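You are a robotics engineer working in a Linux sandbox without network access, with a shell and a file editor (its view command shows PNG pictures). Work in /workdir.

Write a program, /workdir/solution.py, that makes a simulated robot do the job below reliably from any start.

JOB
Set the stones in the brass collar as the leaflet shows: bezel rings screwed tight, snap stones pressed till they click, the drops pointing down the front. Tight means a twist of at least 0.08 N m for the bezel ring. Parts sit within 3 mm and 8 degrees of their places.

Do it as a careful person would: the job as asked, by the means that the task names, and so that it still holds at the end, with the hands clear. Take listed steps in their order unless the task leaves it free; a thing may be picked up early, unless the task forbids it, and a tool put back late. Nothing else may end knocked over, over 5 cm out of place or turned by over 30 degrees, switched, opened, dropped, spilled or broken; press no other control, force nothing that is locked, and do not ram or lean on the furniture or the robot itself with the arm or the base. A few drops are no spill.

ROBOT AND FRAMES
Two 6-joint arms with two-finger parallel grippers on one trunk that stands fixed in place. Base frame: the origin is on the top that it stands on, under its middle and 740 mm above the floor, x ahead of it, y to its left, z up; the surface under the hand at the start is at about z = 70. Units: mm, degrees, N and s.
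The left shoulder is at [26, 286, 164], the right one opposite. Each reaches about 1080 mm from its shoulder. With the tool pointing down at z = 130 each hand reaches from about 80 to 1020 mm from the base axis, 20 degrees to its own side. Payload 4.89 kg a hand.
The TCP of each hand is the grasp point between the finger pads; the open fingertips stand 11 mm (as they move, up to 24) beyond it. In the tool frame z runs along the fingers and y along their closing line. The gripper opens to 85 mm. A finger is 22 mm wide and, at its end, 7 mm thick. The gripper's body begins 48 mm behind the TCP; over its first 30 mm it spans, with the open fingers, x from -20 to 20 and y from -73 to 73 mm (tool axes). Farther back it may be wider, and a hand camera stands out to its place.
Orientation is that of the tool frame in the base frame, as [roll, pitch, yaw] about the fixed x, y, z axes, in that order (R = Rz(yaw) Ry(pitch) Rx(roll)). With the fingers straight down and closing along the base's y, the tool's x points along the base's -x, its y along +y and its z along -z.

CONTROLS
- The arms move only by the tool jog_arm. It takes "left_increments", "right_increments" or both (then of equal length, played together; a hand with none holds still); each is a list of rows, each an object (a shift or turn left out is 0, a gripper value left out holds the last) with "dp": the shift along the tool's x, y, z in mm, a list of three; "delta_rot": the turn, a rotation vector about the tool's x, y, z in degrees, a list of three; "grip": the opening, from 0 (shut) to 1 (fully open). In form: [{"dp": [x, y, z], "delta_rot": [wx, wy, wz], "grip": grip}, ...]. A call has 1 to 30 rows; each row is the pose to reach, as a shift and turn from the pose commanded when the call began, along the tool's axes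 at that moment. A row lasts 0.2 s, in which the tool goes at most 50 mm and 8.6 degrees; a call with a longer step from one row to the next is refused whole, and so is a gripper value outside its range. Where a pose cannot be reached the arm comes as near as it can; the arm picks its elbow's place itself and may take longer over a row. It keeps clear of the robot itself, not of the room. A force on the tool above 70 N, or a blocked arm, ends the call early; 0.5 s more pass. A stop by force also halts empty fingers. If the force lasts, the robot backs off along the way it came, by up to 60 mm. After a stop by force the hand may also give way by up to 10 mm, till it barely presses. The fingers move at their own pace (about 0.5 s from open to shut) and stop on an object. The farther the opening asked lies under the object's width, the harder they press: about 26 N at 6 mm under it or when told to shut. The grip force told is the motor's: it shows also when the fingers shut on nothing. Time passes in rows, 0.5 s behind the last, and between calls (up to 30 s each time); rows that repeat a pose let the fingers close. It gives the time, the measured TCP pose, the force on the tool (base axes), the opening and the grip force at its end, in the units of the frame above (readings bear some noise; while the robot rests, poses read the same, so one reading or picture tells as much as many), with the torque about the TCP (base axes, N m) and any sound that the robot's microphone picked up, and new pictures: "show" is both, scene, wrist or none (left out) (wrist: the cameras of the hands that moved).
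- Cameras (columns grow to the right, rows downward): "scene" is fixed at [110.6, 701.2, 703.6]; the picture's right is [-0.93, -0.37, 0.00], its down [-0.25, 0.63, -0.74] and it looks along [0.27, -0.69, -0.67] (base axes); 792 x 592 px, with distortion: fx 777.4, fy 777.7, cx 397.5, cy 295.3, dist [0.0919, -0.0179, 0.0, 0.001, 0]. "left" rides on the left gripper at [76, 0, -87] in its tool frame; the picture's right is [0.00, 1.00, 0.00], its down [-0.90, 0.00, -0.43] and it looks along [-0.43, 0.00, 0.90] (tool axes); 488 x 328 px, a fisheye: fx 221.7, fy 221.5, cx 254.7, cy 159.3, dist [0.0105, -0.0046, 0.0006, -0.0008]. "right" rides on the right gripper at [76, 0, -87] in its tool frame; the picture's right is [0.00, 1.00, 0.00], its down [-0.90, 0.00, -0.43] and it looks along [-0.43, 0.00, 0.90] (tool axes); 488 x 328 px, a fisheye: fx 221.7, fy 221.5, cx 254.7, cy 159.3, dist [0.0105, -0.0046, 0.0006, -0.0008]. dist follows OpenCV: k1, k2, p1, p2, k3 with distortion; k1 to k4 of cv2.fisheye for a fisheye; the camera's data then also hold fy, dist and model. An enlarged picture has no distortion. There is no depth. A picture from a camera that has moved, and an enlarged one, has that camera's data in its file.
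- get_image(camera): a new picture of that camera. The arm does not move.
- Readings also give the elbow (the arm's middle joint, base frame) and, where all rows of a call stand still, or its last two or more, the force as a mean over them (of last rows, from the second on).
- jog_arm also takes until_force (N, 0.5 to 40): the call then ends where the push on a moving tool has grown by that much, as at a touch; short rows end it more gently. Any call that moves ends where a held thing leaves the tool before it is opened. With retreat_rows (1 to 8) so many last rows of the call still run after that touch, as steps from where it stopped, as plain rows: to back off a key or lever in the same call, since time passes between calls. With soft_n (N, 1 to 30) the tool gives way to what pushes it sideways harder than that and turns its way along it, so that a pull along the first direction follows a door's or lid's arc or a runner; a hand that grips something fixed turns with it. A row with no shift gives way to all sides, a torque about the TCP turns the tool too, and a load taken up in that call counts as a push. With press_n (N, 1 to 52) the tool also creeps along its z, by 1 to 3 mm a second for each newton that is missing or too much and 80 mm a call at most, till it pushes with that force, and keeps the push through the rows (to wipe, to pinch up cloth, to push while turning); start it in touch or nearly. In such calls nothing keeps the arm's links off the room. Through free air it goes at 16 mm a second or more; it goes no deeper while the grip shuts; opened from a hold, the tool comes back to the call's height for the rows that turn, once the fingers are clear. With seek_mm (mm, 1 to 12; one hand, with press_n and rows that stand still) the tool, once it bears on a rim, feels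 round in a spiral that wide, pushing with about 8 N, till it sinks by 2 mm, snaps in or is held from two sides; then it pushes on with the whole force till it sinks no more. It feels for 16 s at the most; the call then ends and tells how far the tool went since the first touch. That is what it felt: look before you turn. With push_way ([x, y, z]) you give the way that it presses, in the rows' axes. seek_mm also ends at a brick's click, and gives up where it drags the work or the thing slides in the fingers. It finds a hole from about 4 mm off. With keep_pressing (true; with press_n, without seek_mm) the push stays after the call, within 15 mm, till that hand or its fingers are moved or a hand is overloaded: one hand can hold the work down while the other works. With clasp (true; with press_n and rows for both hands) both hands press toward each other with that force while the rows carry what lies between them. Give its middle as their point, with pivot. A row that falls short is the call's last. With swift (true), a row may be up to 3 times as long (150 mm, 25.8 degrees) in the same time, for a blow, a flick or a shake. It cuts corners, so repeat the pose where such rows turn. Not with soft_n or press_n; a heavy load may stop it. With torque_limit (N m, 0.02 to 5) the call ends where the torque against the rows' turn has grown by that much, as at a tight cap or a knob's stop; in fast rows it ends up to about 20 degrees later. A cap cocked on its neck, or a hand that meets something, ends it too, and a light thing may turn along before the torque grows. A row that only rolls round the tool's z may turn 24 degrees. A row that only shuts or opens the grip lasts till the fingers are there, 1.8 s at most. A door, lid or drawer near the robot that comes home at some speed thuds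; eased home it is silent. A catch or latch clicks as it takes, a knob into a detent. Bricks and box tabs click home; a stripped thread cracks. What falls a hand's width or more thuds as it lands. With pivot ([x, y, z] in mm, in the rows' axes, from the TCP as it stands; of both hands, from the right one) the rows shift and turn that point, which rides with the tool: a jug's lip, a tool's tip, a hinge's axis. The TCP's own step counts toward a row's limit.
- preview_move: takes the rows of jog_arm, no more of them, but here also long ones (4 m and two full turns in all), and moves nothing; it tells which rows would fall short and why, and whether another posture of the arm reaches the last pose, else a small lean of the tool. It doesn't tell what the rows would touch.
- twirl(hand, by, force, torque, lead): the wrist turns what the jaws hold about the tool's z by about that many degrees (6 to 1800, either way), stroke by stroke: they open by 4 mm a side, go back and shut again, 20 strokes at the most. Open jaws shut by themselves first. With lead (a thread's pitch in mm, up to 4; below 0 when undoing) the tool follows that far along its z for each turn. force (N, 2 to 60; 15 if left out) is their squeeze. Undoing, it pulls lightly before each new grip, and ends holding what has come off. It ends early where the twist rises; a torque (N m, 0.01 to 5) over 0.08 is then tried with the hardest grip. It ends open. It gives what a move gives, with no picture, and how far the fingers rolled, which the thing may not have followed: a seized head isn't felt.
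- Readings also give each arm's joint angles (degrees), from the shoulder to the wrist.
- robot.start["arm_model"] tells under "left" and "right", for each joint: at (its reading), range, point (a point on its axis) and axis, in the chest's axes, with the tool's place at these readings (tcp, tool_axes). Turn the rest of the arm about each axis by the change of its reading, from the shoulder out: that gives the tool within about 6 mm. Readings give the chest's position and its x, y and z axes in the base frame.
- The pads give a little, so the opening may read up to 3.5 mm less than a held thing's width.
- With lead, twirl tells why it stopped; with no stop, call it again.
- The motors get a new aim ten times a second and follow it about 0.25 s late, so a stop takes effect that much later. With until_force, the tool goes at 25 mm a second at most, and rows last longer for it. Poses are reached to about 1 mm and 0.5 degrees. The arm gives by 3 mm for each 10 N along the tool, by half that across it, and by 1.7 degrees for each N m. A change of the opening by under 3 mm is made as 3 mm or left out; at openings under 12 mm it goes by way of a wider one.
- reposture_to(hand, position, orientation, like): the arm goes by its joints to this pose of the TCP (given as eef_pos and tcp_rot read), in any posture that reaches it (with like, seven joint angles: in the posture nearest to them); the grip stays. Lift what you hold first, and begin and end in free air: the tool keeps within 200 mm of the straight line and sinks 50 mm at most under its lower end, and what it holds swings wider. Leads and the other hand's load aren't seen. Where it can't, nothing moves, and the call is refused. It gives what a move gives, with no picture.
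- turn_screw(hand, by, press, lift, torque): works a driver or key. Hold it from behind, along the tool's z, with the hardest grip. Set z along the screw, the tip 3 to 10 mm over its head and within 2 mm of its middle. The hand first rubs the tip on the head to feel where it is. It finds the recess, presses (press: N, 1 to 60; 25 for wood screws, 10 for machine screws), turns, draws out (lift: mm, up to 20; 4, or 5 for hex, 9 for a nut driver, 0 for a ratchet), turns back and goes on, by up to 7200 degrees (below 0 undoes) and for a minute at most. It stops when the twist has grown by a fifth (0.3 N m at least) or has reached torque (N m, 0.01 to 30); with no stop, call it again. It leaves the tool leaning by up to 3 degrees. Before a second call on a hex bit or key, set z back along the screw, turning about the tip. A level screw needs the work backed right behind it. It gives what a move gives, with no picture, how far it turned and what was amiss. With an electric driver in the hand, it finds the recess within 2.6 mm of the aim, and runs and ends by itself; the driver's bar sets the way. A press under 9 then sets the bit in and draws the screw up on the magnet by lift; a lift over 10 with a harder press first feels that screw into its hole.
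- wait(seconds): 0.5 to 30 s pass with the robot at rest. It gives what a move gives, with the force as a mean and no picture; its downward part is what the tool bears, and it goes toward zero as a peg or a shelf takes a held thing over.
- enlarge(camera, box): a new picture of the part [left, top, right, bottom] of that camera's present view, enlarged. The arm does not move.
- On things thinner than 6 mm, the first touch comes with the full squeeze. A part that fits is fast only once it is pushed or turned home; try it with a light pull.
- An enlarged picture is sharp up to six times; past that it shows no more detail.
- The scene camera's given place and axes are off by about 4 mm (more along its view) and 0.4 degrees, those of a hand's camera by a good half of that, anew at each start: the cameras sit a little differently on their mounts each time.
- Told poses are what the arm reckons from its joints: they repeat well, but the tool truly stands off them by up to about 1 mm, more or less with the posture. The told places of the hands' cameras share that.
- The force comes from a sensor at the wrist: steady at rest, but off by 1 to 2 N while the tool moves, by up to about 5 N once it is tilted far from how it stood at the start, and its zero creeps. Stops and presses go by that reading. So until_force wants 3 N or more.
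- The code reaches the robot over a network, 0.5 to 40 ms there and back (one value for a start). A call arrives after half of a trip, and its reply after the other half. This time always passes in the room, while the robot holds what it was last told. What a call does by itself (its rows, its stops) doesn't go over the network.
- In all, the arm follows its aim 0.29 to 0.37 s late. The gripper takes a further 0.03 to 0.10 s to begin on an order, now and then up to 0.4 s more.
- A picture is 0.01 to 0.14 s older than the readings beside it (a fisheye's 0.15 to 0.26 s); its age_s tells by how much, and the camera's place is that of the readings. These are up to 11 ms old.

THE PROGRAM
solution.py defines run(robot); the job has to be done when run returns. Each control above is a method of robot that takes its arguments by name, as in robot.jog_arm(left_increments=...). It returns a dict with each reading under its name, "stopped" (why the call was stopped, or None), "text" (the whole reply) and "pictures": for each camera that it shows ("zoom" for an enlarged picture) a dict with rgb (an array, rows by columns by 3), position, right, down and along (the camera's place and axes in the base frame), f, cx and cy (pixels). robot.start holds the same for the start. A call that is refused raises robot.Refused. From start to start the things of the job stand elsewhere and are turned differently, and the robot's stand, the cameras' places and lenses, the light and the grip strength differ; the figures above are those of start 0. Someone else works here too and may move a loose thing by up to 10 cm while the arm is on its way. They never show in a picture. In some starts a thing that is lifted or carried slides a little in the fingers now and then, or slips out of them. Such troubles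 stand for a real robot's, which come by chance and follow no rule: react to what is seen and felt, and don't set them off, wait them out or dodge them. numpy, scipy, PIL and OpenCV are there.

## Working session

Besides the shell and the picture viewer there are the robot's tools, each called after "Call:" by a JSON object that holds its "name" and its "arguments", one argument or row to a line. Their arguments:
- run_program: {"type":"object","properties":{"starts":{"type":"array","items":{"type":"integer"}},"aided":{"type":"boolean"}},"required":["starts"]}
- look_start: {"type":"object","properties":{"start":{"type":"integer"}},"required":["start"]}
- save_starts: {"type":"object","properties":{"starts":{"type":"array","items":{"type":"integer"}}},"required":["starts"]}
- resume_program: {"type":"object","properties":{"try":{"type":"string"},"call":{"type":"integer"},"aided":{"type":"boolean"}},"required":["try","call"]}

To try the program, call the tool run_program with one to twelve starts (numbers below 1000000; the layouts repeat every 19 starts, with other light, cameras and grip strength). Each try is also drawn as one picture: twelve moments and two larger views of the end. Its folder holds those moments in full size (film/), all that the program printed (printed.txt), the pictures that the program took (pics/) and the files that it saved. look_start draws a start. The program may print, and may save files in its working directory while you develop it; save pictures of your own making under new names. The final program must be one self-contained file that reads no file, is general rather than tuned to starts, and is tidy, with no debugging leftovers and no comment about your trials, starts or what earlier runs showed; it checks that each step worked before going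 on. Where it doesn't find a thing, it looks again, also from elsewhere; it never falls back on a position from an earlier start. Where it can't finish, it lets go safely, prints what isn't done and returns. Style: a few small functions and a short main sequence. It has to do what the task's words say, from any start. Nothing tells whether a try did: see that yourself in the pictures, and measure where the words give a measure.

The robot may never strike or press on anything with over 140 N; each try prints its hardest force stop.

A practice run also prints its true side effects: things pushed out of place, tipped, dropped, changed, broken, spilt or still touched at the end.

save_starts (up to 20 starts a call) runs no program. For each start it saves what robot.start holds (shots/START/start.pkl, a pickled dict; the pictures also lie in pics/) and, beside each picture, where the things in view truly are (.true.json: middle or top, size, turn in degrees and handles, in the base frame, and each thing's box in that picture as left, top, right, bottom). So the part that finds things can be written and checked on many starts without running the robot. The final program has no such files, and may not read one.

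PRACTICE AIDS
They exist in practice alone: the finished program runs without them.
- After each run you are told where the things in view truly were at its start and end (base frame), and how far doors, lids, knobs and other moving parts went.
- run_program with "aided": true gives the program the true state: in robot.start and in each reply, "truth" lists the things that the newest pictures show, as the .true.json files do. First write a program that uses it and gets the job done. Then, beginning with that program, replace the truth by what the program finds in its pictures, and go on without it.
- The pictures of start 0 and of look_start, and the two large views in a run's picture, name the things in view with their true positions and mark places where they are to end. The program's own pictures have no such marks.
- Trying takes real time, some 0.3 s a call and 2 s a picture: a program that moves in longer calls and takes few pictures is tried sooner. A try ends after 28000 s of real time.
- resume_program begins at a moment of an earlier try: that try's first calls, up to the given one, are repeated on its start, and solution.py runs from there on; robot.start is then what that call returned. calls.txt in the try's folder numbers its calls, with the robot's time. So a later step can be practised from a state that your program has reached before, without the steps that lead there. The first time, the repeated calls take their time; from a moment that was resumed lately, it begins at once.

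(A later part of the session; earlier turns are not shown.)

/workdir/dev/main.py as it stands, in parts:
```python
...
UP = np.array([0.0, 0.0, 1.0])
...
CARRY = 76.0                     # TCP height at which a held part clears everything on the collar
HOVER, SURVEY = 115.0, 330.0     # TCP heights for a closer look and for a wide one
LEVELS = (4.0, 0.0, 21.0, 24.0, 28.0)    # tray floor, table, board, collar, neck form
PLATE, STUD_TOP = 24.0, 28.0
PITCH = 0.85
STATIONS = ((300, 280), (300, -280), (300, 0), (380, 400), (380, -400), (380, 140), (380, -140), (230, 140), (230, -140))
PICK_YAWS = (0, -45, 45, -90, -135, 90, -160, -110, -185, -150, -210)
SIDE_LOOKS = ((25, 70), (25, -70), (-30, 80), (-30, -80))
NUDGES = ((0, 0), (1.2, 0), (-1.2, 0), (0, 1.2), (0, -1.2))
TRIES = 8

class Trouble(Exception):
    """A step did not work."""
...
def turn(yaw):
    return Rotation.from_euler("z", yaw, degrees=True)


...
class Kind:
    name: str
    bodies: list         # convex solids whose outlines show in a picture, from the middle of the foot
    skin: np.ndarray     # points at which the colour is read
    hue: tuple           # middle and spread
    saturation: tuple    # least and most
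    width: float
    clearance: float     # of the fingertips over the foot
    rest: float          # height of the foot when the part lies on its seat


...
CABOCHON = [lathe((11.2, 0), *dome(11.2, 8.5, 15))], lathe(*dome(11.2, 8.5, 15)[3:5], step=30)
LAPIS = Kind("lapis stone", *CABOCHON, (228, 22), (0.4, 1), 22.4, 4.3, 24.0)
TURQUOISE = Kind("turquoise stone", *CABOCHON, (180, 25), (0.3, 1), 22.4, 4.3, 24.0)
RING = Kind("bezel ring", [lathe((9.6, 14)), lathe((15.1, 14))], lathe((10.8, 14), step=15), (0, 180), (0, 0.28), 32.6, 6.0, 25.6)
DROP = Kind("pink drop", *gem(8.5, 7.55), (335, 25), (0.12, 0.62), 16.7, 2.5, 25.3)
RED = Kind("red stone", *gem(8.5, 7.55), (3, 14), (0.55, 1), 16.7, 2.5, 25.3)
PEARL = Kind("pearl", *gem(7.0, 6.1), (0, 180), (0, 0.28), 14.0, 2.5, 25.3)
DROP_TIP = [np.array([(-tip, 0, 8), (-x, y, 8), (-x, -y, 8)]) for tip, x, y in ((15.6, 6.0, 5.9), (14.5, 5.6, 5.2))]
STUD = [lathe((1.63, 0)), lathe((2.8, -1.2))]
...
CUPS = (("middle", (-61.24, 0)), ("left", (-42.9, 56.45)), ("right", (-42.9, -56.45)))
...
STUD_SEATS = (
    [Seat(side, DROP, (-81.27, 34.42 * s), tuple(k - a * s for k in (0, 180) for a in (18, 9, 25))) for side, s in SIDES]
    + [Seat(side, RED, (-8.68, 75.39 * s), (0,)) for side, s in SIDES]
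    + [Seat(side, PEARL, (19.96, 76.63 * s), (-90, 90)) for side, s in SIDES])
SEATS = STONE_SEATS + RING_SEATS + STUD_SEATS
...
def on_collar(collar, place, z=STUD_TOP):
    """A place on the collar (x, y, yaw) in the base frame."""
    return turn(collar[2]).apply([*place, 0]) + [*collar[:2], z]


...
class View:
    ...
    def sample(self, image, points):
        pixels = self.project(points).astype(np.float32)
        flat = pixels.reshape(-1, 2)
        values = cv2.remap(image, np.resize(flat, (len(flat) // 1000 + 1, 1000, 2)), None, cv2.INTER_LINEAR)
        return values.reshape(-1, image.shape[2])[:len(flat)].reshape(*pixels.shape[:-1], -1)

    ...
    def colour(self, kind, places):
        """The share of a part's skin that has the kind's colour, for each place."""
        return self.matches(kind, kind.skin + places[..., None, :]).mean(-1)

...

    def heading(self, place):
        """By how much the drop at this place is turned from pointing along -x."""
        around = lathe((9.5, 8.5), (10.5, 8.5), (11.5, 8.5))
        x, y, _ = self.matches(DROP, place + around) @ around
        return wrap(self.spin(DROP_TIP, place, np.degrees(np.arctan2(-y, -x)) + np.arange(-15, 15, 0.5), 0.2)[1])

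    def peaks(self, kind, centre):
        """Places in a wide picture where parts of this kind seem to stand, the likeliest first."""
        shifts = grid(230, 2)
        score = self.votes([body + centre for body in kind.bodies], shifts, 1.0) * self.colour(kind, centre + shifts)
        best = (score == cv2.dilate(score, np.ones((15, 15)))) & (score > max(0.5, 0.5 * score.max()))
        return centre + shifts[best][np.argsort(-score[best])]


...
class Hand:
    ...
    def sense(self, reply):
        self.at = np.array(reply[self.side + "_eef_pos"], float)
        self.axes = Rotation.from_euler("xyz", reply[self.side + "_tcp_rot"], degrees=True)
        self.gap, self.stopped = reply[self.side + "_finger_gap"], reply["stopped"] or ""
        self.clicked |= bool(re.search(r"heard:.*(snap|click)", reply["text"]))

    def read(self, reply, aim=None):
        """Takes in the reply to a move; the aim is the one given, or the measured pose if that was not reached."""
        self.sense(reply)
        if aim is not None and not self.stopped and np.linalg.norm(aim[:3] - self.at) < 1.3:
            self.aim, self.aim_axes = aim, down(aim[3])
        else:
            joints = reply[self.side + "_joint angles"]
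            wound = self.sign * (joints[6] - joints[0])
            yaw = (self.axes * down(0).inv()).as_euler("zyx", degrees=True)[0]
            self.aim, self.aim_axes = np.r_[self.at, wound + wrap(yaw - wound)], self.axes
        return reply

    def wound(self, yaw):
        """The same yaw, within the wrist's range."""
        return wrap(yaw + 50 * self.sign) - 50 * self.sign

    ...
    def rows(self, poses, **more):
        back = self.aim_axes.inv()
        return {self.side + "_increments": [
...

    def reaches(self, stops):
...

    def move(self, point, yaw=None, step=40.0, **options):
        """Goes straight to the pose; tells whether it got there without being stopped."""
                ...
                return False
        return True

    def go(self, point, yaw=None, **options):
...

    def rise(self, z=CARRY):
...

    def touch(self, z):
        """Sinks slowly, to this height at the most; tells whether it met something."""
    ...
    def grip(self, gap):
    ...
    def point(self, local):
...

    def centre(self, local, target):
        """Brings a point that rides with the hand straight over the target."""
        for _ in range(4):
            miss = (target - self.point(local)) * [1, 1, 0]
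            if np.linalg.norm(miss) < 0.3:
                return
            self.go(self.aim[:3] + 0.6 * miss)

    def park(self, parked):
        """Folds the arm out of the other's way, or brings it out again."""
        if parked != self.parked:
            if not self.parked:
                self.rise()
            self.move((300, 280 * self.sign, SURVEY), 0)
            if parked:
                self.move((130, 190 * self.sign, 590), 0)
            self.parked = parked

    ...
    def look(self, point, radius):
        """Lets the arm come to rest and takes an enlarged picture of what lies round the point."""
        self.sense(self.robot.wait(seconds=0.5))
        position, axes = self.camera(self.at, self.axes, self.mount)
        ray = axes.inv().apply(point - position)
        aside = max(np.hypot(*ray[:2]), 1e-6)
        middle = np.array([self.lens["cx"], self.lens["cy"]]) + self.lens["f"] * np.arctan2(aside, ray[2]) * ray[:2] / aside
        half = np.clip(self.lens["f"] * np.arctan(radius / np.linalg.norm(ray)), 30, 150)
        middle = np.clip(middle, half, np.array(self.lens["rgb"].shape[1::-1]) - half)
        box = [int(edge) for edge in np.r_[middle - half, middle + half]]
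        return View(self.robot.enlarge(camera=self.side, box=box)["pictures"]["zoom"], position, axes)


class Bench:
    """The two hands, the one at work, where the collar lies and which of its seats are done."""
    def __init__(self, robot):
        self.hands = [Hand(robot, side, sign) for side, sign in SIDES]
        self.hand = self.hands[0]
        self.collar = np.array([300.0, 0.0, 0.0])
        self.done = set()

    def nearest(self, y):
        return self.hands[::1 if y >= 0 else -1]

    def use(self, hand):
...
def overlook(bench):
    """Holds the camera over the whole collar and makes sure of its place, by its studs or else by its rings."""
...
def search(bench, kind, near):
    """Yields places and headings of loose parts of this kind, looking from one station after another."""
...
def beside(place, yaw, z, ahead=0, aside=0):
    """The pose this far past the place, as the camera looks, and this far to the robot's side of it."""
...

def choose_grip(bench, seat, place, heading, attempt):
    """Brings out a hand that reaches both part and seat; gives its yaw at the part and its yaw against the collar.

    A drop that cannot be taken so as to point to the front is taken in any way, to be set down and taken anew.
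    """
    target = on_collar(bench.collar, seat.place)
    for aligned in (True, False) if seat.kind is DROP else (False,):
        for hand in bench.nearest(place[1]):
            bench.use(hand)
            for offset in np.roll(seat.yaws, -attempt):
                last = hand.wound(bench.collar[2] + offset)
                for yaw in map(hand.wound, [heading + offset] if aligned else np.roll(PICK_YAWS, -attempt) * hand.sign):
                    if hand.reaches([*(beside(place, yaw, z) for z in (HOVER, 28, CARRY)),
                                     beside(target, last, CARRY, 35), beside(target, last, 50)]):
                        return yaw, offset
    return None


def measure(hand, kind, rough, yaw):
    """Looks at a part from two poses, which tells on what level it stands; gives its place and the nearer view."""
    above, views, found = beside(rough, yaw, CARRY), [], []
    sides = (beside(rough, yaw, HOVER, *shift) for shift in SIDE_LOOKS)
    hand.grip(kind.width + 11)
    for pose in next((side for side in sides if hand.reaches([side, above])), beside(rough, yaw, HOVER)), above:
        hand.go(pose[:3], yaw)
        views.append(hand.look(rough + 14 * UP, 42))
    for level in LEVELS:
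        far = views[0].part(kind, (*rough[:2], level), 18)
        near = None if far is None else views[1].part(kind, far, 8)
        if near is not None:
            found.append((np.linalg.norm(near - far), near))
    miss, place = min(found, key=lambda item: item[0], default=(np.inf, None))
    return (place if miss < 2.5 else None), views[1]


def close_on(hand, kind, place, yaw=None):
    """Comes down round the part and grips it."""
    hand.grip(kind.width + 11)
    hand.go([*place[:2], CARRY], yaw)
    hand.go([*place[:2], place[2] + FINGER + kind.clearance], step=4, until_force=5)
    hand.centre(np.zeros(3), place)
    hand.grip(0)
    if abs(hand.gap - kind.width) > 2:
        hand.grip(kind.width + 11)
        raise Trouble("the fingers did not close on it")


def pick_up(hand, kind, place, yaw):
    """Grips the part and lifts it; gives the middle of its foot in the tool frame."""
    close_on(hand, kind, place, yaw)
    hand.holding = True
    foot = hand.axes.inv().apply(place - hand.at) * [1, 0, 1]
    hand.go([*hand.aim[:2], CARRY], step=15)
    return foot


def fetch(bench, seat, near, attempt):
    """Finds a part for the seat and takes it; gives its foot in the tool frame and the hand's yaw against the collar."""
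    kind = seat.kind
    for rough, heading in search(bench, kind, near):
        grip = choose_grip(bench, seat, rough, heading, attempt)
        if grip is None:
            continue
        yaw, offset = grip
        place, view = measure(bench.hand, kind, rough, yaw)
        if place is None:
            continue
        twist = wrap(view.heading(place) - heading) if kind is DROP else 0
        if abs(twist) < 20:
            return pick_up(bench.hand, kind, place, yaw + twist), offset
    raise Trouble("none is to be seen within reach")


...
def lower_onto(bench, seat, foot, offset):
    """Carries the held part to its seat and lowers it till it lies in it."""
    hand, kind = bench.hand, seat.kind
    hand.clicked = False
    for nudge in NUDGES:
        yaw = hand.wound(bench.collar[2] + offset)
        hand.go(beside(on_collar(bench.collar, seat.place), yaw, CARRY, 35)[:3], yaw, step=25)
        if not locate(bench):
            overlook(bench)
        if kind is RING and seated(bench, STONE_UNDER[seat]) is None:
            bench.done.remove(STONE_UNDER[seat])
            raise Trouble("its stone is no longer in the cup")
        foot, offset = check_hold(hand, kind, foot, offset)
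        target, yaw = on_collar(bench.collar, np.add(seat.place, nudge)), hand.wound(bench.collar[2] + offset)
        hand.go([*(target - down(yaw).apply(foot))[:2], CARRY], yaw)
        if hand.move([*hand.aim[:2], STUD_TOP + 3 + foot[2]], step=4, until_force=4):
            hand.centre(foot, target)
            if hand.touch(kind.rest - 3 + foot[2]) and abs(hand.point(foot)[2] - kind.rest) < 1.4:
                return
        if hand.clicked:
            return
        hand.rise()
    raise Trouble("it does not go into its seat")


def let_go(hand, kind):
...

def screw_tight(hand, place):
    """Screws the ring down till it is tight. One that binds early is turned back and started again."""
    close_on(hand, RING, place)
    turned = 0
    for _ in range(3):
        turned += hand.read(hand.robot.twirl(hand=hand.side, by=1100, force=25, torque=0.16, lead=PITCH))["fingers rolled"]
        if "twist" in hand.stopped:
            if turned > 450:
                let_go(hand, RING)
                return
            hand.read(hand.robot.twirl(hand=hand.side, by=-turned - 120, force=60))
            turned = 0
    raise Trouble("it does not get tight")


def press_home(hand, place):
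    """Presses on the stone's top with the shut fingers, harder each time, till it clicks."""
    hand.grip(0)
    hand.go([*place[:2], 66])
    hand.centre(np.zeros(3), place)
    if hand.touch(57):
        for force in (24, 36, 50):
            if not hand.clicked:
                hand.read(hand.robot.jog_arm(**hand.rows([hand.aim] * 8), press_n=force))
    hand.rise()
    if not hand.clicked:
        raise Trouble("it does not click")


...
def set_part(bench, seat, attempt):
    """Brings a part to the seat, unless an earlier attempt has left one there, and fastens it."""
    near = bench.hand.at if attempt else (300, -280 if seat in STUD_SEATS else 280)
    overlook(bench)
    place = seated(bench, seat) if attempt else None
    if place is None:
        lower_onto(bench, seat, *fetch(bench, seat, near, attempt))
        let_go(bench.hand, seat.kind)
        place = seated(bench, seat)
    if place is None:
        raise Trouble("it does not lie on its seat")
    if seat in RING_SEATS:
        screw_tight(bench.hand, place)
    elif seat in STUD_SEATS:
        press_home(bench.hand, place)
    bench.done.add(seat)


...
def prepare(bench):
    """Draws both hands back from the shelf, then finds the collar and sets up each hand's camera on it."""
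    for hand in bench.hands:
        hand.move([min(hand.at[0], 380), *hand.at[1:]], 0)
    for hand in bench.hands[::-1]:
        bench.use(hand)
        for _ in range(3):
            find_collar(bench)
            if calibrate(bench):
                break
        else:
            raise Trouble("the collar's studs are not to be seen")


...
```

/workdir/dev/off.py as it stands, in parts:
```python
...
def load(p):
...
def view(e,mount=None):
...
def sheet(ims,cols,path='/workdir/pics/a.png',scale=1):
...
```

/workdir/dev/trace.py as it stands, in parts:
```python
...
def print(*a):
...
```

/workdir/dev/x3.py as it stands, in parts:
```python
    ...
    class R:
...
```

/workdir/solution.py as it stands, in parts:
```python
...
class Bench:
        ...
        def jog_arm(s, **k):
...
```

```bash
cd /workdir/dev; grep -h "measure bezel.* 4\. *\] d\|check_hold bezel\|seated bezel" ../runs/022_start147/trace.txt | head -7 | cut -c1-120; awk '$1>=235 && $1<=256' ../runs/022_start147/trace.txt | grep -v "part #" | cut -c1-200; grep -h "TOUCH" ../runs/01[78]*/trace.txt ../runs/022*/trace.txt | grep "pick_up" | cut -c1-130; python - <<'EOF'
from off import *
L=load('022_start147')
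ids=[i for i,e in enumerate(L) if any(n=='bezel ring' for n,p in e.get('fits',[]))][:6]
print(ids,[L[i]['tag'] for i in ids])
ims=[]
for i in ids:
    v=view(L[i]); p=[q for n,q in L[i]['fits'] if n=='bezel ring'][0]
    im=v.rgb.astype(np.uint8)
    if L[i]['tag']=='measure': im=cv2.resize(im[122:366,122:366],None,fx=2,fy=2,interpolation=cv2.INTER_CUBIC)
    ims.append(im)
sheet(ims,3)
EOF
```

```text
 240.9    part #49 measure bezel ring [340.   281.04   4.  ] d [0.   1.04] votes 1.42 col 1.00  
 240.9    part #50 measure bezel ring [340.2 281.1   4. ] d [0.2  0.06] votes 1.31 col 1.00  
 259.3    part #52 seated bezel ring [249.38 -46.36  25.6 ] d [0.43 3.64] votes 0.45 col 0.00  NONE
 272.4    part #54 measure bezel ring [339.75 281.04   4.  ] d [1.75 1.04] votes 1.37 col 1.00  
 272.4    part #55 measure bezel ring [339.91 281.13   4.  ] d [0.16 0.1 ] votes 1.34 col 1.00  
 290.1    part #58 check_hold bezel ring [283.69 -50.37  45.7 ] d [-0.05  0.08] votes 1.13 col 1.00  
 300.7    part #59 seated bezel ring [249.06 -50.24  25.6 ] d [ 0.04 -0.2 ] votes 1.42 col 1.00  
 236.4    l grip<measure<w<fetch [299.6 279.5 330.8] yaw 0.0 gap 44.0 F [-0.8, -0.4, 0.1]  off 1.0
 240.9 measure [340.2 281.1   4. ]
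 244.0    l grip<close_on<pick_up<w [340.  280.4  76.9] yaw 0.0 gap 44.0 F [-0.5, 0.4, 0.0]  off 1.0
 253.5    l grip<close_on<pick_up<w [339.7 280.5  37.5] yaw -0.3 gap 30.8 F [-2.3, 0.1, 9.5]  off 2.2
 254.5    l move<go<pick_up<w [339.  280.5  63.3] yaw 0.0 gap 0.0 F [-0.3, 0.2, -0.4] stopped in row 3 (left hand): the held thing left the tool; the commanded pose is now the measured one 
 254.5 PRINT middle bezel ring: stopped in row 3 (left hand): the held thing left the tool; the commanded pose is now the measured one
 255.7    l grip<let_go<put_aside<fill_seats [339.  280.5  63.5] yaw 0.0 gap 40.0 F [-0.2, 0.2, -0.3]  off 0.2
 276.7    l move<go<pick_up<w [286.6 315.4  30.9] yaw -0.1 gap 43.7 F [0.1, -0.1, 1.6] stopped in row 13 (left hand): TOUCH 
 612.5    r move<go<pick_up<w [ 288.2 -246.8   27.5] yaw 0.1 gap 29.2 F [0.0, 0.6, 0.8] stopped in row 14 (right hand): TOUCH 
 632.0    r move<go<pick_up<w [ 287.2 -245.4   27.6] yaw 45.0 gap 28.1 F [-0.2, 0.8, 0.9] stopped in row 14 (right hand): TOUCH 
 363.8    l move<go<pick_up<w [438.7 167.   30.9] yaw -0.0 gap 43.5 F [0.0, 1.0, -0.4] stopped in row 13 (left hand): TOUCH 
 570.8    r move<go<pick_up<w [ 177.1 -154.3   27.6] yaw 2.4 gap 28.8 F [0.1, -0.6, 0.9] stopped in row 14 (right hand): TOUCH 
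 841.5    r move<go<close_on<pick_up [227.  -80.3  55.5] yaw -7.9 gap 27.5 F [-0.8, -1.6, 0.3] stopped in row 8 (right hand): TOUC
 883.0    r move<go<close_on<pick_up [227.5 -80.   56.8] yaw -15.8 gap 27.5 F [-0.5, -1.4, -0.9] stopped in row 8 (right hand): TO
 924.6    r move<go<close_on<pick_up [227.  -80.5  55.7] yaw -14.9 gap 27.5 F [0.9, -0.8, 0.8] stopped in row 8 (right hand): TOUC
 966.3    r move<go<close_on<pick_up [227.6 -79.9  55.8] yaw -15.3 gap 27.2 F [-0.9, -0.5, 0.8] stopped in row 8 (right hand): TOU
1007.8    r move<go<close_on<pick_up [227.4 -80.5  55.7] yaw -15.9 gap 27.2 F [-0.2, -1.6, 0.7] stopped in row 8 (right hand): TOU
1048.8    r move<go<close_on<pick_up [227.4 -80.1  55.8] yaw -24.7 gap 27.2 F [-0.3, -1.1, 0.3] stopped in row 8 (right hand): TOU
[49, 50, 52, 54, 55, 58] ['measure', 'measure', 'seated', 'measure', 'measure', 'check_hold']
```

View /workdir/pics/a.png

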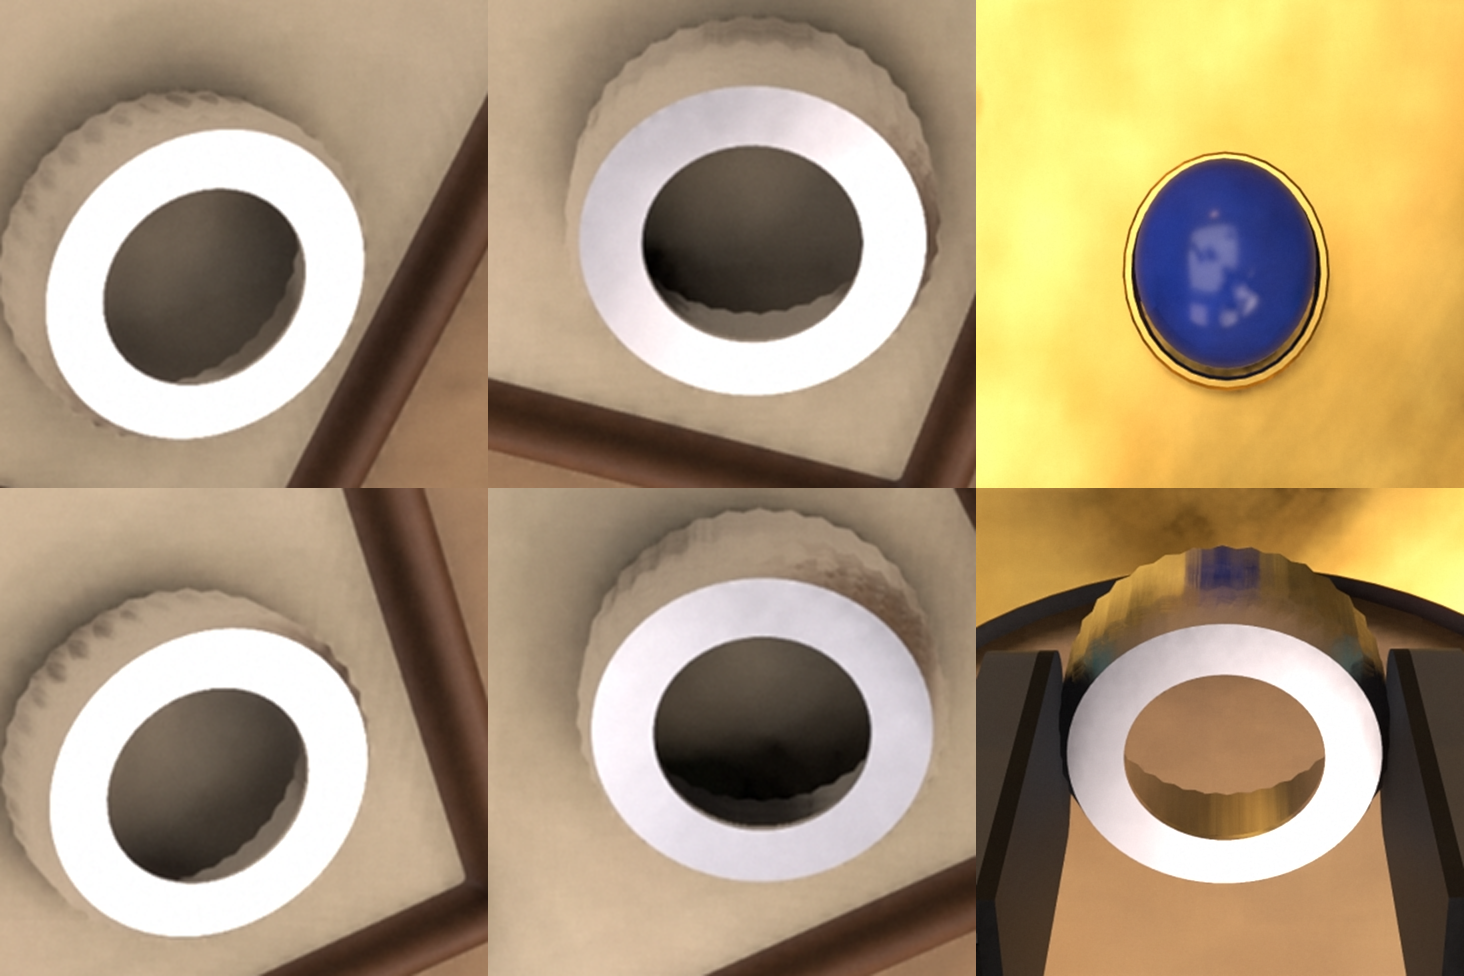

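```bash
cd /workdir; cat > dev/x4.py <<'EOF'

def _run(robot):
    b = Bench(robot)
    prepare(b)
    h = b.hand
    overlook(b)
    def feel(p, gap, z0, yaw=0):
        h.grip(gap); h.go([*p[:2], CARRY], yaw); h.go([*p[:2], z0], step=4); h.touch(z0 - 16); r = robot.wait(seconds=0.5); h.sense(r)
        z = h.at[2]; f = r['left_contact_force'][2]; g = h.gap; h.rise(); return '%.1f(F%.1f g%.1f)' % (z, f, g)
    print('neck', [feel(on_collar(b.collar, (34, 0)), g, 57) for g in (0, 14, 17, 22.5, 28, 33, 41, 49)])
    print('cup rim', [feel(on_collar(b.collar, c[1]), 22.8, 60) for c in CUPS], 'cup floor', feel(on_collar(b.collar, CUPS[0][1]), 0, 60))
    print('stud', feel(on_collar(b.collar, STUD_SEATS[2].place), 0, 58), 'plate', feel(on_collar(b.collar, (-62, 30)), 0, 56, 30))
    for kind, zs in ((LAPIS, (30, 31, 32, 33, 34, 35, 36)), (RING, (30, 32, 33, 34, 35, 36, 37)), (RED, (29, 30, 31, 32, 33, 34))):
        rough, _ = next(search(b, kind, (300, 280 if kind is not RED else -280)))
        yaw, _ = choose_grip(b, SEATS[0], rough, 0, 0); h = b.hand
        out = []
        for z in zs:
            place, v = measure(h, kind, rough, yaw)
            if place is None: break
            h.go([*place[:2], CARRY]); ok = h.move([*place[:2], z], step=4, until_force=5); h.sense(robot.wait(seconds=0.5)); z0 = h.at[2]
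            r = h.read(robot.jog_arm(**h.rows([h.aim] * 8, grip=0)), h.aim)
            out.append('%.1f>%.1f g%.1f F%.1f%s' % (z0, h.at[2], h.gap, r[h.side + '_contact_force'][2], '' if ok else ' T'))
            h.grip(kind.width + 11); h.rise()
        print(kind.name, out)
EOF
cat dev/main.py dev/trace.py dev/x4.py > solution.py
```

```text
(no output)
```

Call:
{"name": "run_program", "arguments": {
  "starts": [141]
}}

```text
start 141: the program ran to its end; ended at 577 s after 455 calls; force stops 1, the hardest at 70 N; side effects: none; picture: runs/024_start141/film.png
truly, at the start (base frame, mm): turquoise stone middle [208.0, 183.0, 12.0], turned -96.0 degrees; lapis stone middle [273.0, 277.0, 12.0], turned -96.0 degrees; turquoise stone middle [213.0, 233.0, 12.0], turned -96.0 degrees; bezel ring middle [329.0, 276.0, 11.0], turned -96.0 degrees; bezel ring middle [323.0, 222.0, 11.0], turned -96.0 degrees; bezel ring middle [318.0, 167.0, 11.0], turned -96.0 degrees; pink drop snap stone middle [258.0, -268.0, 10.0], turned -126.0 degrees; pink drop snap stone middle [229.0, -309.0, 10.0], turned -126.0 degrees; red snap stone middle [203.0, -351.0, 10.0], turned -126.0 degrees; red snap stone middle [330.0, -320.0, 10.0], turned -126.0 degrees; pearl snap stone middle [301.0, -361.0, 10.0], turned -126.0 degrees; pearl snap stone middle [271.0, -401.0, 10.0], turned -126.0 degrees; leaflet middle [633.0, 4.0, 203.0], turned -91.0 degrees; setting tray middle [264.0, -334.0, 5.0], turned -126.0 degrees; leaflet middle [873.0, -50.0, 203.0], turned 90.0 degrees; stone tray middle [268.0, 227.0, 5.0], turned -96.0 degrees
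truly, at the end (base frame, mm): turquoise stone middle [212.0, 182.0, 12.0], turned -95.0 degrees; lapis stone middle [276.0, 283.0, 12.0], turned -100.0 degrees; turquoise stone middle [216.0, 232.0, 12.0], turned -96.0 degrees; bezel ring middle [332.0, 288.0, 11.0], turned -104.0 degrees; bezel ring middle [327.0, 222.0, 11.0], turned -95.0 degrees; bezel ring middle [322.0, 167.0, 11.0], turned -95.0 degrees; pink drop snap stone middle [258.0, -268.0, 10.0], turned -126.0 degrees; pink drop snap stone middle [229.0, -309.0, 10.0], turned -126.0 degrees; red snap stone middle [203.0, -351.0, 10.0], turned -126.0 degrees; red snap stone middle [330.0, -320.0, 10.0], turned -129.0 degrees; pearl snap stone middle [301.0, -361.0, 10.0], turned -126.0 degrees; pearl snap stone middle [272.0, -401.0, 10.0], turned -126.0 degrees; setting tray middle [265.0, -334.0, 5.0], turned -126.0 degrees; brass collar middle [310.0, -50.0, 25.0], turned -90.0 degrees; leaflet middle [633.0, 4.0, 203.0], turned -91.0 degrees
152 neck ['52.0(F1.5 g0.0)', '52.4(F1.9 g14.0)', '52.4(F1.7 g16.8)', '52.3(F1.6 g22.8)', '51.9(F1.2 g28.0)', '51.4(F1.3 g32.8)', '50.4(F1.9 g40.8)', '49.4(F1.8 g48.8)']
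189 cup rim ['52.0(F1.7 g23.2)', '51.9(F1.2 g23.2)', '51.8(F1.2 g23.2)'] cup floor 51.0(F1.4 g0.0)
208 stud 51.8(F1.4 g0.0) plate 48.0(F1.5 g0.0)
334 lapis stone ['29.4>29.4 g22.4 F1.3', '31.7>31.7 g22.4 F1.3', '32.2>31.2 g22.4 F1.4', '32.5>32.6 g22.4 F1.7', '33.5>33.5 g22.4 F1.1', '35.8>42.6 g0.0 F21.7', '36.0>42.3 g0.0 F20.3']
461 bezel ring ['31.0>32.6 g32.8 F7.4 T', '31.8>32.4 g32.8 F4.9', '32.5>32.6 g32.8 F1.9', '34.0>34.0 g32.8 F1.2', '34.9>34.9 g32.8 F1.5', '35.7>41.4 g0.0 F18.8', '37.1>41.1 g0.0 F14.6']
577 red stone ['28.6>28.6 g16.8 F2.1', '30.0>30.2 g16.8 F1.7', '30.9>30.9 g16.8 F1.3', '31.8>31.8 g16.8 F1.4', '33.1>33.1 g16.8 F0.7', '33.6>39.6 g0.0 F6.3']
sim 577 s, real 472 s, 70 pictures
```

```bash
cd /workdir/dev; python - <<'EOF'
import re,glob,numpy as np
D={}
for f in sorted(glob.glob('../runs/022*/trace.txt')):
    for l in open(f):
        m=re.search(r'grip<close_on.*gap (\S+) F',l)
        if m: D.setdefault(round(float(m[1])*2)/2,0); D[round(float(m[1])*2)/2]+=1
print(sorted(D.items()))
EOF
cat > t9.py <<'EOF'
from off import *
import glob,re
def flank(inset):
    tip,base=np.array([-14.5,0]),np.array([-5.6,5.2]); d=(base-tip)/np.linalg.norm(base-tip); n=np.array([d[1],-d[0]])
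    P=tip+np.linspace(0.15,0.85,12)[:,None]*(base-tip)+inset*n
    return np.c_[np.vstack([P,P*[1,-1]]),np.full(24,8)]
def heading(v,place,w=0.5):
    r,g,b=np.moveaxis(v.rgb,-1,0); pink=((r+b-2*g)/(r+g+b+30))[...,None]
    yaws=np.arange(-180,180,0.5); R=Rotation.from_euler('z',yaws[:,None],degrees=True).as_matrix()
    a,b=(v.sample(pink,flank(s)@R.transpose(0,2,1)+place).mean((1,2)) for s in (w,-w))
    return yaws[(a-b).argmax()],(a-b).max()
truth={140:5,141:-36,142:9,143:-13,145:3,146:-12,147:-30,148:-19,149:10,150:-25,151:13}
for s in truth:
    L=load(f'022_start{s}'); out=[]
    for i,e in enumerate(L):
        fits=[p for n,p in e.get('fits',[]) if n=='pink drop']
        if not fits: continue
        v=view(e); p=fits[0]
        if v.colour(DROP,p)<0.5 or (e['tag']=='measure' and p[2]!=4): continue
        h,sc=heading(v,p); out.append('%s%d:%.1f/%.1f(%.2f)'%(e['tag'][0],i,v.heading(p),h,sc))
    print(s,truth[s],*out)
EOF
python t9.py
```

```text
[(0.0, 1), (0.5, 1), (13.5, 5), (14.0, 13), (16.5, 13), (17.0, 28), (22.5, 30), (23.0, 4), (24.5, 2), (25.0, 16), (27.0, 6), (27.5, 8), (28.0, 29), (29.0, 4), (31.0, 1), (32.0, 11), (32.5, 31), (33.0, 30), (33.5, 20), (34.0, 9), (43.0, 10), (43.5, 19), (44.0, 38), (44.5, 5)]
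140 5
141 -36 m73:-35.5/-35.0(0.29) m74:-35.5/-35.5(0.26) c76:-1.5/-1.5(0.28) s77:-2.5/-1.0(0.29) m80:-36.0/-36.0(0.27) m81:-36.2/-36.0(0.25) c83:-1.5/-1.0(0.27) s84:-2.0/-3.0(0.26)
142 9 m73:8.5/9.0(0.26) m74:8.5/9.0(0.23) c76:-3.0/-3.0(0.23) s77:-3.5/-2.0(0.27) m80:8.8/9.0(0.25) m81:8.5/8.5(0.24) c83:-4.0/-3.0(0.25) s84:0.0/0.5(0.28)
143 -13 m73:-13.0/-13.5(0.28) m74:-13.0/-12.5(0.27) c76:-6.6/-1.0(0.29) s77:4.6/5.5(0.29) s79:4.5/4.0(0.30) m81:8.7/9.0(0.13) m82:-8.0/18.5(0.07) c84:-0.8/-2.0(0.30) s85:-5.0/-5.0(0.29) m88:-12.5/-11.5(0.28) m93:4.0/4.5(0.27) m94:3.8/3.0(0.28) c96:-13.7/-1.0(0.30) m100:-3.7/-9.5(0.10) m101:-57.8/-3.5(0.15) c103:-2.0/-1.5(0.31) s104:-1.5/-2.0(0.30)
145 3 m75:2.5/3.5(0.27) m76:2.5/3.0(0.27) c78:-3.6/-3.5(0.25) s79:-3.0/-2.5(0.28) m82:2.5/3.0(0.26) m83:2.8/3.5(0.27) c85:-3.2/-3.0(0.31) s86:-3.0/-2.5(0.30)
146 -12 m73:-12.0/-12.0(0.29) m74:-12.0/-11.5(0.27) c76:-2.0/-3.0(0.28) s77:-3.0/-2.5(0.28) m80:-12.0/-11.5(0.26) m81:-12.2/-12.0(0.28) c83:-2.4/-2.0(0.31) s84:-2.5/-2.5(0.30)
147 -30 m78:-29.8/-30.0(0.31) m79:-30.0/-29.5(0.26) c81:-1.5/-2.5(0.28) s82:-3.5/-3.0(0.27) m85:-29.5/-29.5(0.31) m86:-30.0/-30.0(0.27) c88:-2.4/-3.0(0.30) s89:-2.5/-3.5(0.30)
148 -19 m73:-19.3/-19.5(0.28) m74:-19.3/-18.5(0.27) c76:-4.4/-5.5(0.24) s77:-1.5/-1.5(0.28) m80:-19.0/-19.0(0.27) m81:-19.0/-19.5(0.29) c83:-2.5/-3.5(0.32) s84:-2.5/-3.0(0.33)
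149 10 m78:10.5/11.0(0.27) m79:10.3/10.5(0.25) c81:-1.8/-3.0(0.29) s82:-4.6/-3.5(0.28) m85:10.5/11.0(0.27) m86:10.2/10.0(0.26) c88:-1.6/-2.0(0.30) s89:-1.5/-1.5(0.29)
150 -25 m79:-25.0/-25.0(0.25) m80:-25.0/-24.5(0.24) c82:-1.1/-2.5(0.26) s83:-5.0/-4.5(0.25) m86:-24.5/-24.0(0.26) m87:-24.8/-24.5(0.25) c89:-6.2/-3.0(0.30) s90:0.5/1.0(0.29)
151 13 m76:12.2/13.0(0.25) m77:12.5/13.0(0.26) c79:-3.8/-3.5(0.24) s80:-6.0/-5.5(0.28) m83:12.7/13.0(0.24) m84:12.5/12.5(0.24) c86:-8.7/-2.5(0.25) s87:3.3/3.5(0.27) s89:3.3/4.0(0.29) m91:-8.5/14.5(0.10) c94:-2.1/-1.5(0.31) c96:-2.6/-2.0(0.31) c98:-2.5/-1.5(0.31) c100:-2.6/-1.5(0.31) s101:-34.0/-34.5(0.28) s103:-34.0/-34.0(0.29) m105:-25.9/-29.5(0.12) s108:-34.0/-34.0(0.29) m110:-28.3/-29.0(0.11) m111:-16.8/-41.0(0.09) s113:-34.0/-34.0(0.29) m115:-33.7/-35.0(0.14) m116:-15.8/-41.0(0.09) s118:-34.0/-33.5(0.29) m120:-29.4/-30.0(0.12) m121:131.7/-30.0(0.13) s123:-34.0/-33.5(0.29) m125:-32.8/-34.5(0.13) m126:120.3/-31.5(0.14) s128:-34.0/-34.0(0.29) m130:-25.3/-28.5(0.12) m131:147.9/-30.5(0.12)
```

```bash
cd /workdir/dev; cp main.py main_v2.py; python - <<'EOF'
s=open('main.py').read()
def rep(a,b,n=1):
    global s
    assert s.count(a)>=1,a
    assert n==0 or s.count(a)==n,(a,s.count(a))
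    s=s.replace(a,b)
def swap(start,end,new):
    global s
    a=s.index(start); b=s.index(end,a); s=s[:a]+new+s[b:]
rep("LEVELS = (4.0, 0.0, 21.0, 24.0, 28.0)    # tray floor, table, board, collar, neck form","LEVELS = (4.0, 0.0, 21.0, 24.0, 25.4, 28.0)    # tray floor, table, board, collar, seat, neck form")
rep("PITCH = 0.85\n","PITCH = 0.85\nPLAY = 9.0                       # by which the fingers open wider than a part\nHOME_JOINTS = [0, -35, 0, 116, 81, 90, 0]\n")
rep("TRIES = 8","TRIES = 10")
rep("    clearance: float     # of the fingertips over the foot\n","    grip: float          # height of the TCP over the foot, with the fingertips low on the part's wall\n")
rep("22.4, 4.3, 24.0)","22.5, 27.1, 24.0)",2)
rep("32.6, 6.0, 25.6)","32.6, 28.8, 25.6)")
rep("16.7, 2.5, 25.3)","16.8, 25.9, 25.3)",2)
rep("14.0, 2.5, 25.3)","13.9, 25.9, 25.3)")
swap("DROP_TIP = ","STUD = ","DROP_FLANKS = np.vstack([np.linspace((-13.2, 0.8 * s, 8), (-6.9, 4.4 * s, 8), 12) for s in (1, -1)])\n")
swap("    def heading(self, place):","    def peaks(",'''    def heading(self, place):
        """By how much the drop at this place is turned from pointing along -x: where its tip is pinker than its rim."""
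        red, green, blue = np.split(self.rgb, 3, axis=-1)
        pink = (red + blue - 2 * green) / (red + green + blue + 30)
        yaws = np.arange(-180, 180, 0.5)
        turns = turn(yaws[:, None]).inv().as_matrix()
        outward = np.c_[np.full(24, -0.25), 0.43 * np.sign(DROP_FLANKS[:, 1]), np.zeros(24)]
        inside, rim = (self.sample(pink, (DROP_FLANKS + way) @ turns + place).mean((1, 2)) for way in (-outward, outward))
        return yaws[np.argmax(inside - rim)]

''')
rep('''        self.sense(reply)
        if aim is not None and not self.stopped and np.linalg.norm(aim[:3] - self.at) < 1.3:
''','''        there = lambda: aim is not None and not self.stopped and np.linalg.norm(aim[:3] - self.at) < 1.3
        self.sense(reply)
        if aim is not None and not self.stopped and not there():
            self.settle()
        if there():
''')
rep('''    def read(self, reply, aim=None):''','''    def settle(self):
        self.sense(self.robot.wait(seconds=0.5))

    def read(self, reply, aim=None):''')
rep('''        self.sense(self.robot.wait(seconds=0.5))
        position, axes''','''        self.settle()
        position, axes''')
swap("    def centre(self, local, target):","    def park(",'''    def centre(self, local, target, along=(1, 1, 0)):
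        """Brings a point that rides with the hand to the target, along these axes."""
        for _ in range(4):
            miss = (target - self.point(local)) * along
            if np.linalg.norm(miss) < 0.4:
                return
            self.go(self.aim[:3] + 0.7 * miss)

    def home(self):
        """Brings the arm, by its joints if it can, into the posture from which it works."""
        try:
            self.read(self.robot.reposture_to(hand=self.side, position=[300, 280 * self.sign, SURVEY],
                                              orientation=[180, 0, 180], like=HOME_JOINTS))
        except self.robot.Refused:
            self.move((300, 280 * self.sign, SURVEY), 0)

''')
rep('''        self.done = set()
''','''        self.done = set()
        self.turned = Counter()      # by how much each ring has been screwed down
        self.blocked = 0             # how often in a row the fingers could not get round a part
''')
swap("def choose_grip(","def measure(",'''def has_room(bench, kind, place, yaw):
    """Whether the opened fingers fit round the place between the parts that are set on the collar."""
    for seat in bench.done:
        way = np.abs(turn(-yaw).apply(on_collar(bench.collar, seat.place) - place)[:2])
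        room = np.linalg.norm(np.maximum(way - [11, (kind.width + PLAY) / 2 + 7], 0))
        if np.linalg.norm(way) > 8 and room < seat.kind.width / 2:
            return False
    return True


def choose_grip(bench, seat, place, heading, attempt):
    """Brings out a hand that reaches both part and seat; gives its yaw at the part and its yaw against the collar.

    A drop that cannot be taken so as to point to the front is taken in any way, to be set down and taken anew.
    """
    target = on_collar(bench.collar, seat.place)
    for aligned in (True, False) if seat.kind is DROP and bench.blocked < 2 else (False,):
        for hand in bench.nearest(place[1]):
            for offset in np.roll(seat.yaws, -attempt):
                last = hand.wound(bench.collar[2] + offset)
                yaws = [heading + offset] if aligned else np.roll(PICK_YAWS, -bench.blocked) * hand.sign
                for yaw in map(hand.wound, yaws):
                    if has_room(bench, seat.kind, place, yaw) and bench.use(hand).reaches([
                            *(beside(place, yaw, z) for z in (HOVER, 28, CARRY)),
                            beside(target, last, CARRY, 35), beside(target, last, 50)]):
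                        return yaw, offset
    return None


''')
rep("PICK_YAWS = (0, -45, 45, -90, -135, 90, -160, -110, -185, -150, -210)","PICK_YAWS = (0, -45, 45, -90, -135, 90, -160, -20, 20, -110, -185, -150, -210, -70, 70)")
rep("    hand.grip(kind.width + 11)\n    for pose","    hand.grip(kind.width + PLAY)\n    for pose")
swap("def close_on(","def fetch(",'''def close_on(hand, kind, place, yaw=None):
    """Comes down round the part and grips it."""
    target = place + kind.grip * UP
    hand.grip(kind.width + PLAY)
    hand.go([*place[:2], CARRY], yaw)
    hand.go(target, step=4, until_force=5)
    hand.centre(np.zeros(3), target, (1, 1, 1))
    hand.grip(0)
    if abs(hand.gap - kind.width) > 1.5:
        hand.grip(kind.width + PLAY)
        raise Trouble("the fingers did not close on it")


def pick_up(bench, kind, place, yaw):
    """Grips the part and lifts it; gives the middle of its foot in the tool frame."""
    hand = bench.hand
    bench.blocked += 1
    close_on(hand, kind, place, yaw)
    bench.blocked, hand.holding = 0, True
    foot = hand.axes.inv().apply(place - hand.at) * [1, 0, 1]
    hand.go([*hand.aim[:2], CARRY], step=15)
    return foot


''')
rep("return pick_up(bench.hand, kind, place, yaw + twist), offset","return pick_up(bench, kind, place, yaw + twist), offset")
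rep("and abs(hand.point(foot)[2] - kind.rest) < 1.4:","and hand.point(foot)[2] < STUD_TOP - 1.4:")
swap("def screw_tight(","def press_home(",'''def screw_tight(bench, seat, place):
    """Screws the ring down till it is tight. One that binds early is turned back, to be started again."""
    hand = bench.hand
    close_on(hand, RING, place - 1.5 * UP)
    reply = hand.read(hand.robot.twirl(hand=hand.side, by=1100, force=25, torque=0.16, lead=PITCH))
    bench.turned[seat] += reply["fingers rolled"]
    if "twist" not in hand.stopped:
        raise Trouble("it does not get tight")
    if bench.turned[seat] < 450:
        hand.read(hand.robot.twirl(hand=hand.side, by=-bench.turned.pop(seat) - 180, force=60))
        raise Trouble("it binds before it is down")
    let_go(hand, RING)


''')
rep("screw_tight(bench.hand, place)","screw_tight(bench, seat, place)")
rep('''        hand.move([min(hand.at[0], 380), *hand.at[1:]], 0)
''','''        hand.move([min(hand.at[0], 380), *hand.at[1:]])
    for hand in bench.hands:
        hand.home()
''')
open('main.py','w').write(s)
EOF
python - <<'EOF'
from off import *
import main
class B: pass
b=B(); b.collar=np.array([310,-50,0.]); 
for seat in STUD_SEATS:
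    b.done=set(SEATS[:SEATS.index(seat)])
    print(seat.name,seat.kind.name,seat.yaws,[y for y in range(-90,91,3) if has_room(b,seat.kind,on_collar(b.collar,seat.place),y)])
L=load('022_start143')
for i in (73,76,77,96):
    e=L[i]; print(view(e).heading(e['fits'][0][1]),end=' ')
EOF
```

```text
left pink drop (-18, -9, -25, 162, 171, 155) [-90, -87, -84, -81, -78, -75, -72, -69, -66, -63, -60, -57, -54, -51, -48, -45, -42, -39, -36, -33, -30, -27, -24, -21, -18, -15, -12, -9, -6, -3, 0, 3, 6, 9, 12, 15, 18, 21, 24, 27, 30, 33, 36, 39, 42, 45, 48, 51, 54, 57, 60, 63, 66, 69, 72, 75, 78, 81, 84, 87, 90]
right pink drop (18, 9, 25, 198, 189, 205) [-90, -87, -84, -81, -78, -75, -72, -69, -66, -63, -60, -57, -54, -51, -48, -45, -42, -39, -36, -33, -30, -27, -24, -21, -18, -15, -12, -9, -6, -3, 0, 3, 6, 9, 12, 15, 18, 21, 24, 27, 30, 33, 36, 39, 42, 45, 48, 51, 54, 57, 60, 63, 66, 69, 72, 75, 78, 81, 84, 87, 90]
left red stone (0,) [-90, -87, -84, -81, -78, -75, -72, -69, -66, -63, -60, -57, -54, -51, -48, -45, -42, -39, -36, -33, -30, -27, -24, -21, -18, -15, -12, -9, -6, -3, 0, 3, 6, 9, 12, 15, 18, 21, 24, 27, 30, 33, 36, 39, 42, 45, 48, 51, 54, 57, 60, 63, 66, 69, 72, 75, 78, 81, 84, 87, 90]
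right red stone (0,) [-90, -87, -84, -81, -78, -75, -72, -69, -66, -63, -60, -57, -54, -51, -48, -45, -42, -39, -36, -33, -30, -27, -24, -21, -18, -15, -12, -9, -6, -3, 0, 3, 6, 9, 12, 15, 18, 21, 24, 27, 30, 33, 36, 39, 42, 45, 48, 51, 54, 57, 60, 63, 66, 69, 72, 75, 78, 81, 84, 87, 90]
left pearl (-90, 90) [-90, -87, -84, -81, -78, -75, -72, -69, -45, -42, -39, -36, -33, -30, -27, -24, -21, -18, -15, -12, -9, -6, -3, 0, 3, 6, 9, 12, 15, 18, 21, 24, 27, 30, 33, 36, 39, 42, 45, 48, 51, 72, 75, 78, 81, 84, 87, 90]
right pearl (-90, 90) [-90, -87, -84, -81, -78, -75, -72, -51, -48, -45, -42, -39, -36, -33, -30, -27, -24, -21, -18, -15, -12, -9, -6, -3, 0, 3, 6, 9, 12, 15, 18, 21, 24, 27, 30, 33, 36, 39, 42, 45, 69, 72, 75, 78, 81, 84, 87, 90]
-13.5 -1.5 5.5 -1.0 
```

```bash
cd /workdir/dev; sed -i 's/room < seat.kind.width \/ 2:/room < seat.kind.width \/ 2 + 1.5:/; s/for a in (18, 9, 25)/for a in (20, 25, 15)/' main.py; python -c "import main"; cd ..; cat dev/main.py dev/trace.py > solution.py; cat > dev/sum.py <<'EOF'
import sys,glob,re
import numpy as np
for f in sorted(glob.glob(f'/workdir/runs/{sys.argv[1]}_*/trace.txt')):
    t=open(f).read()
    d=[(m[0][:2],float(m[1])) for m in re.findall(r'DEPTH (\w+) \w* ?([\d.]+)',t)]
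    print(f.split('/')[-2],'done',t.count('set_part DONE'),'depth',' '.join('%s%.1f'%x for x in d),'roll',re.findall(r'rolled: (-?\d+)',t))
EOF
```

```text
(no output)
```

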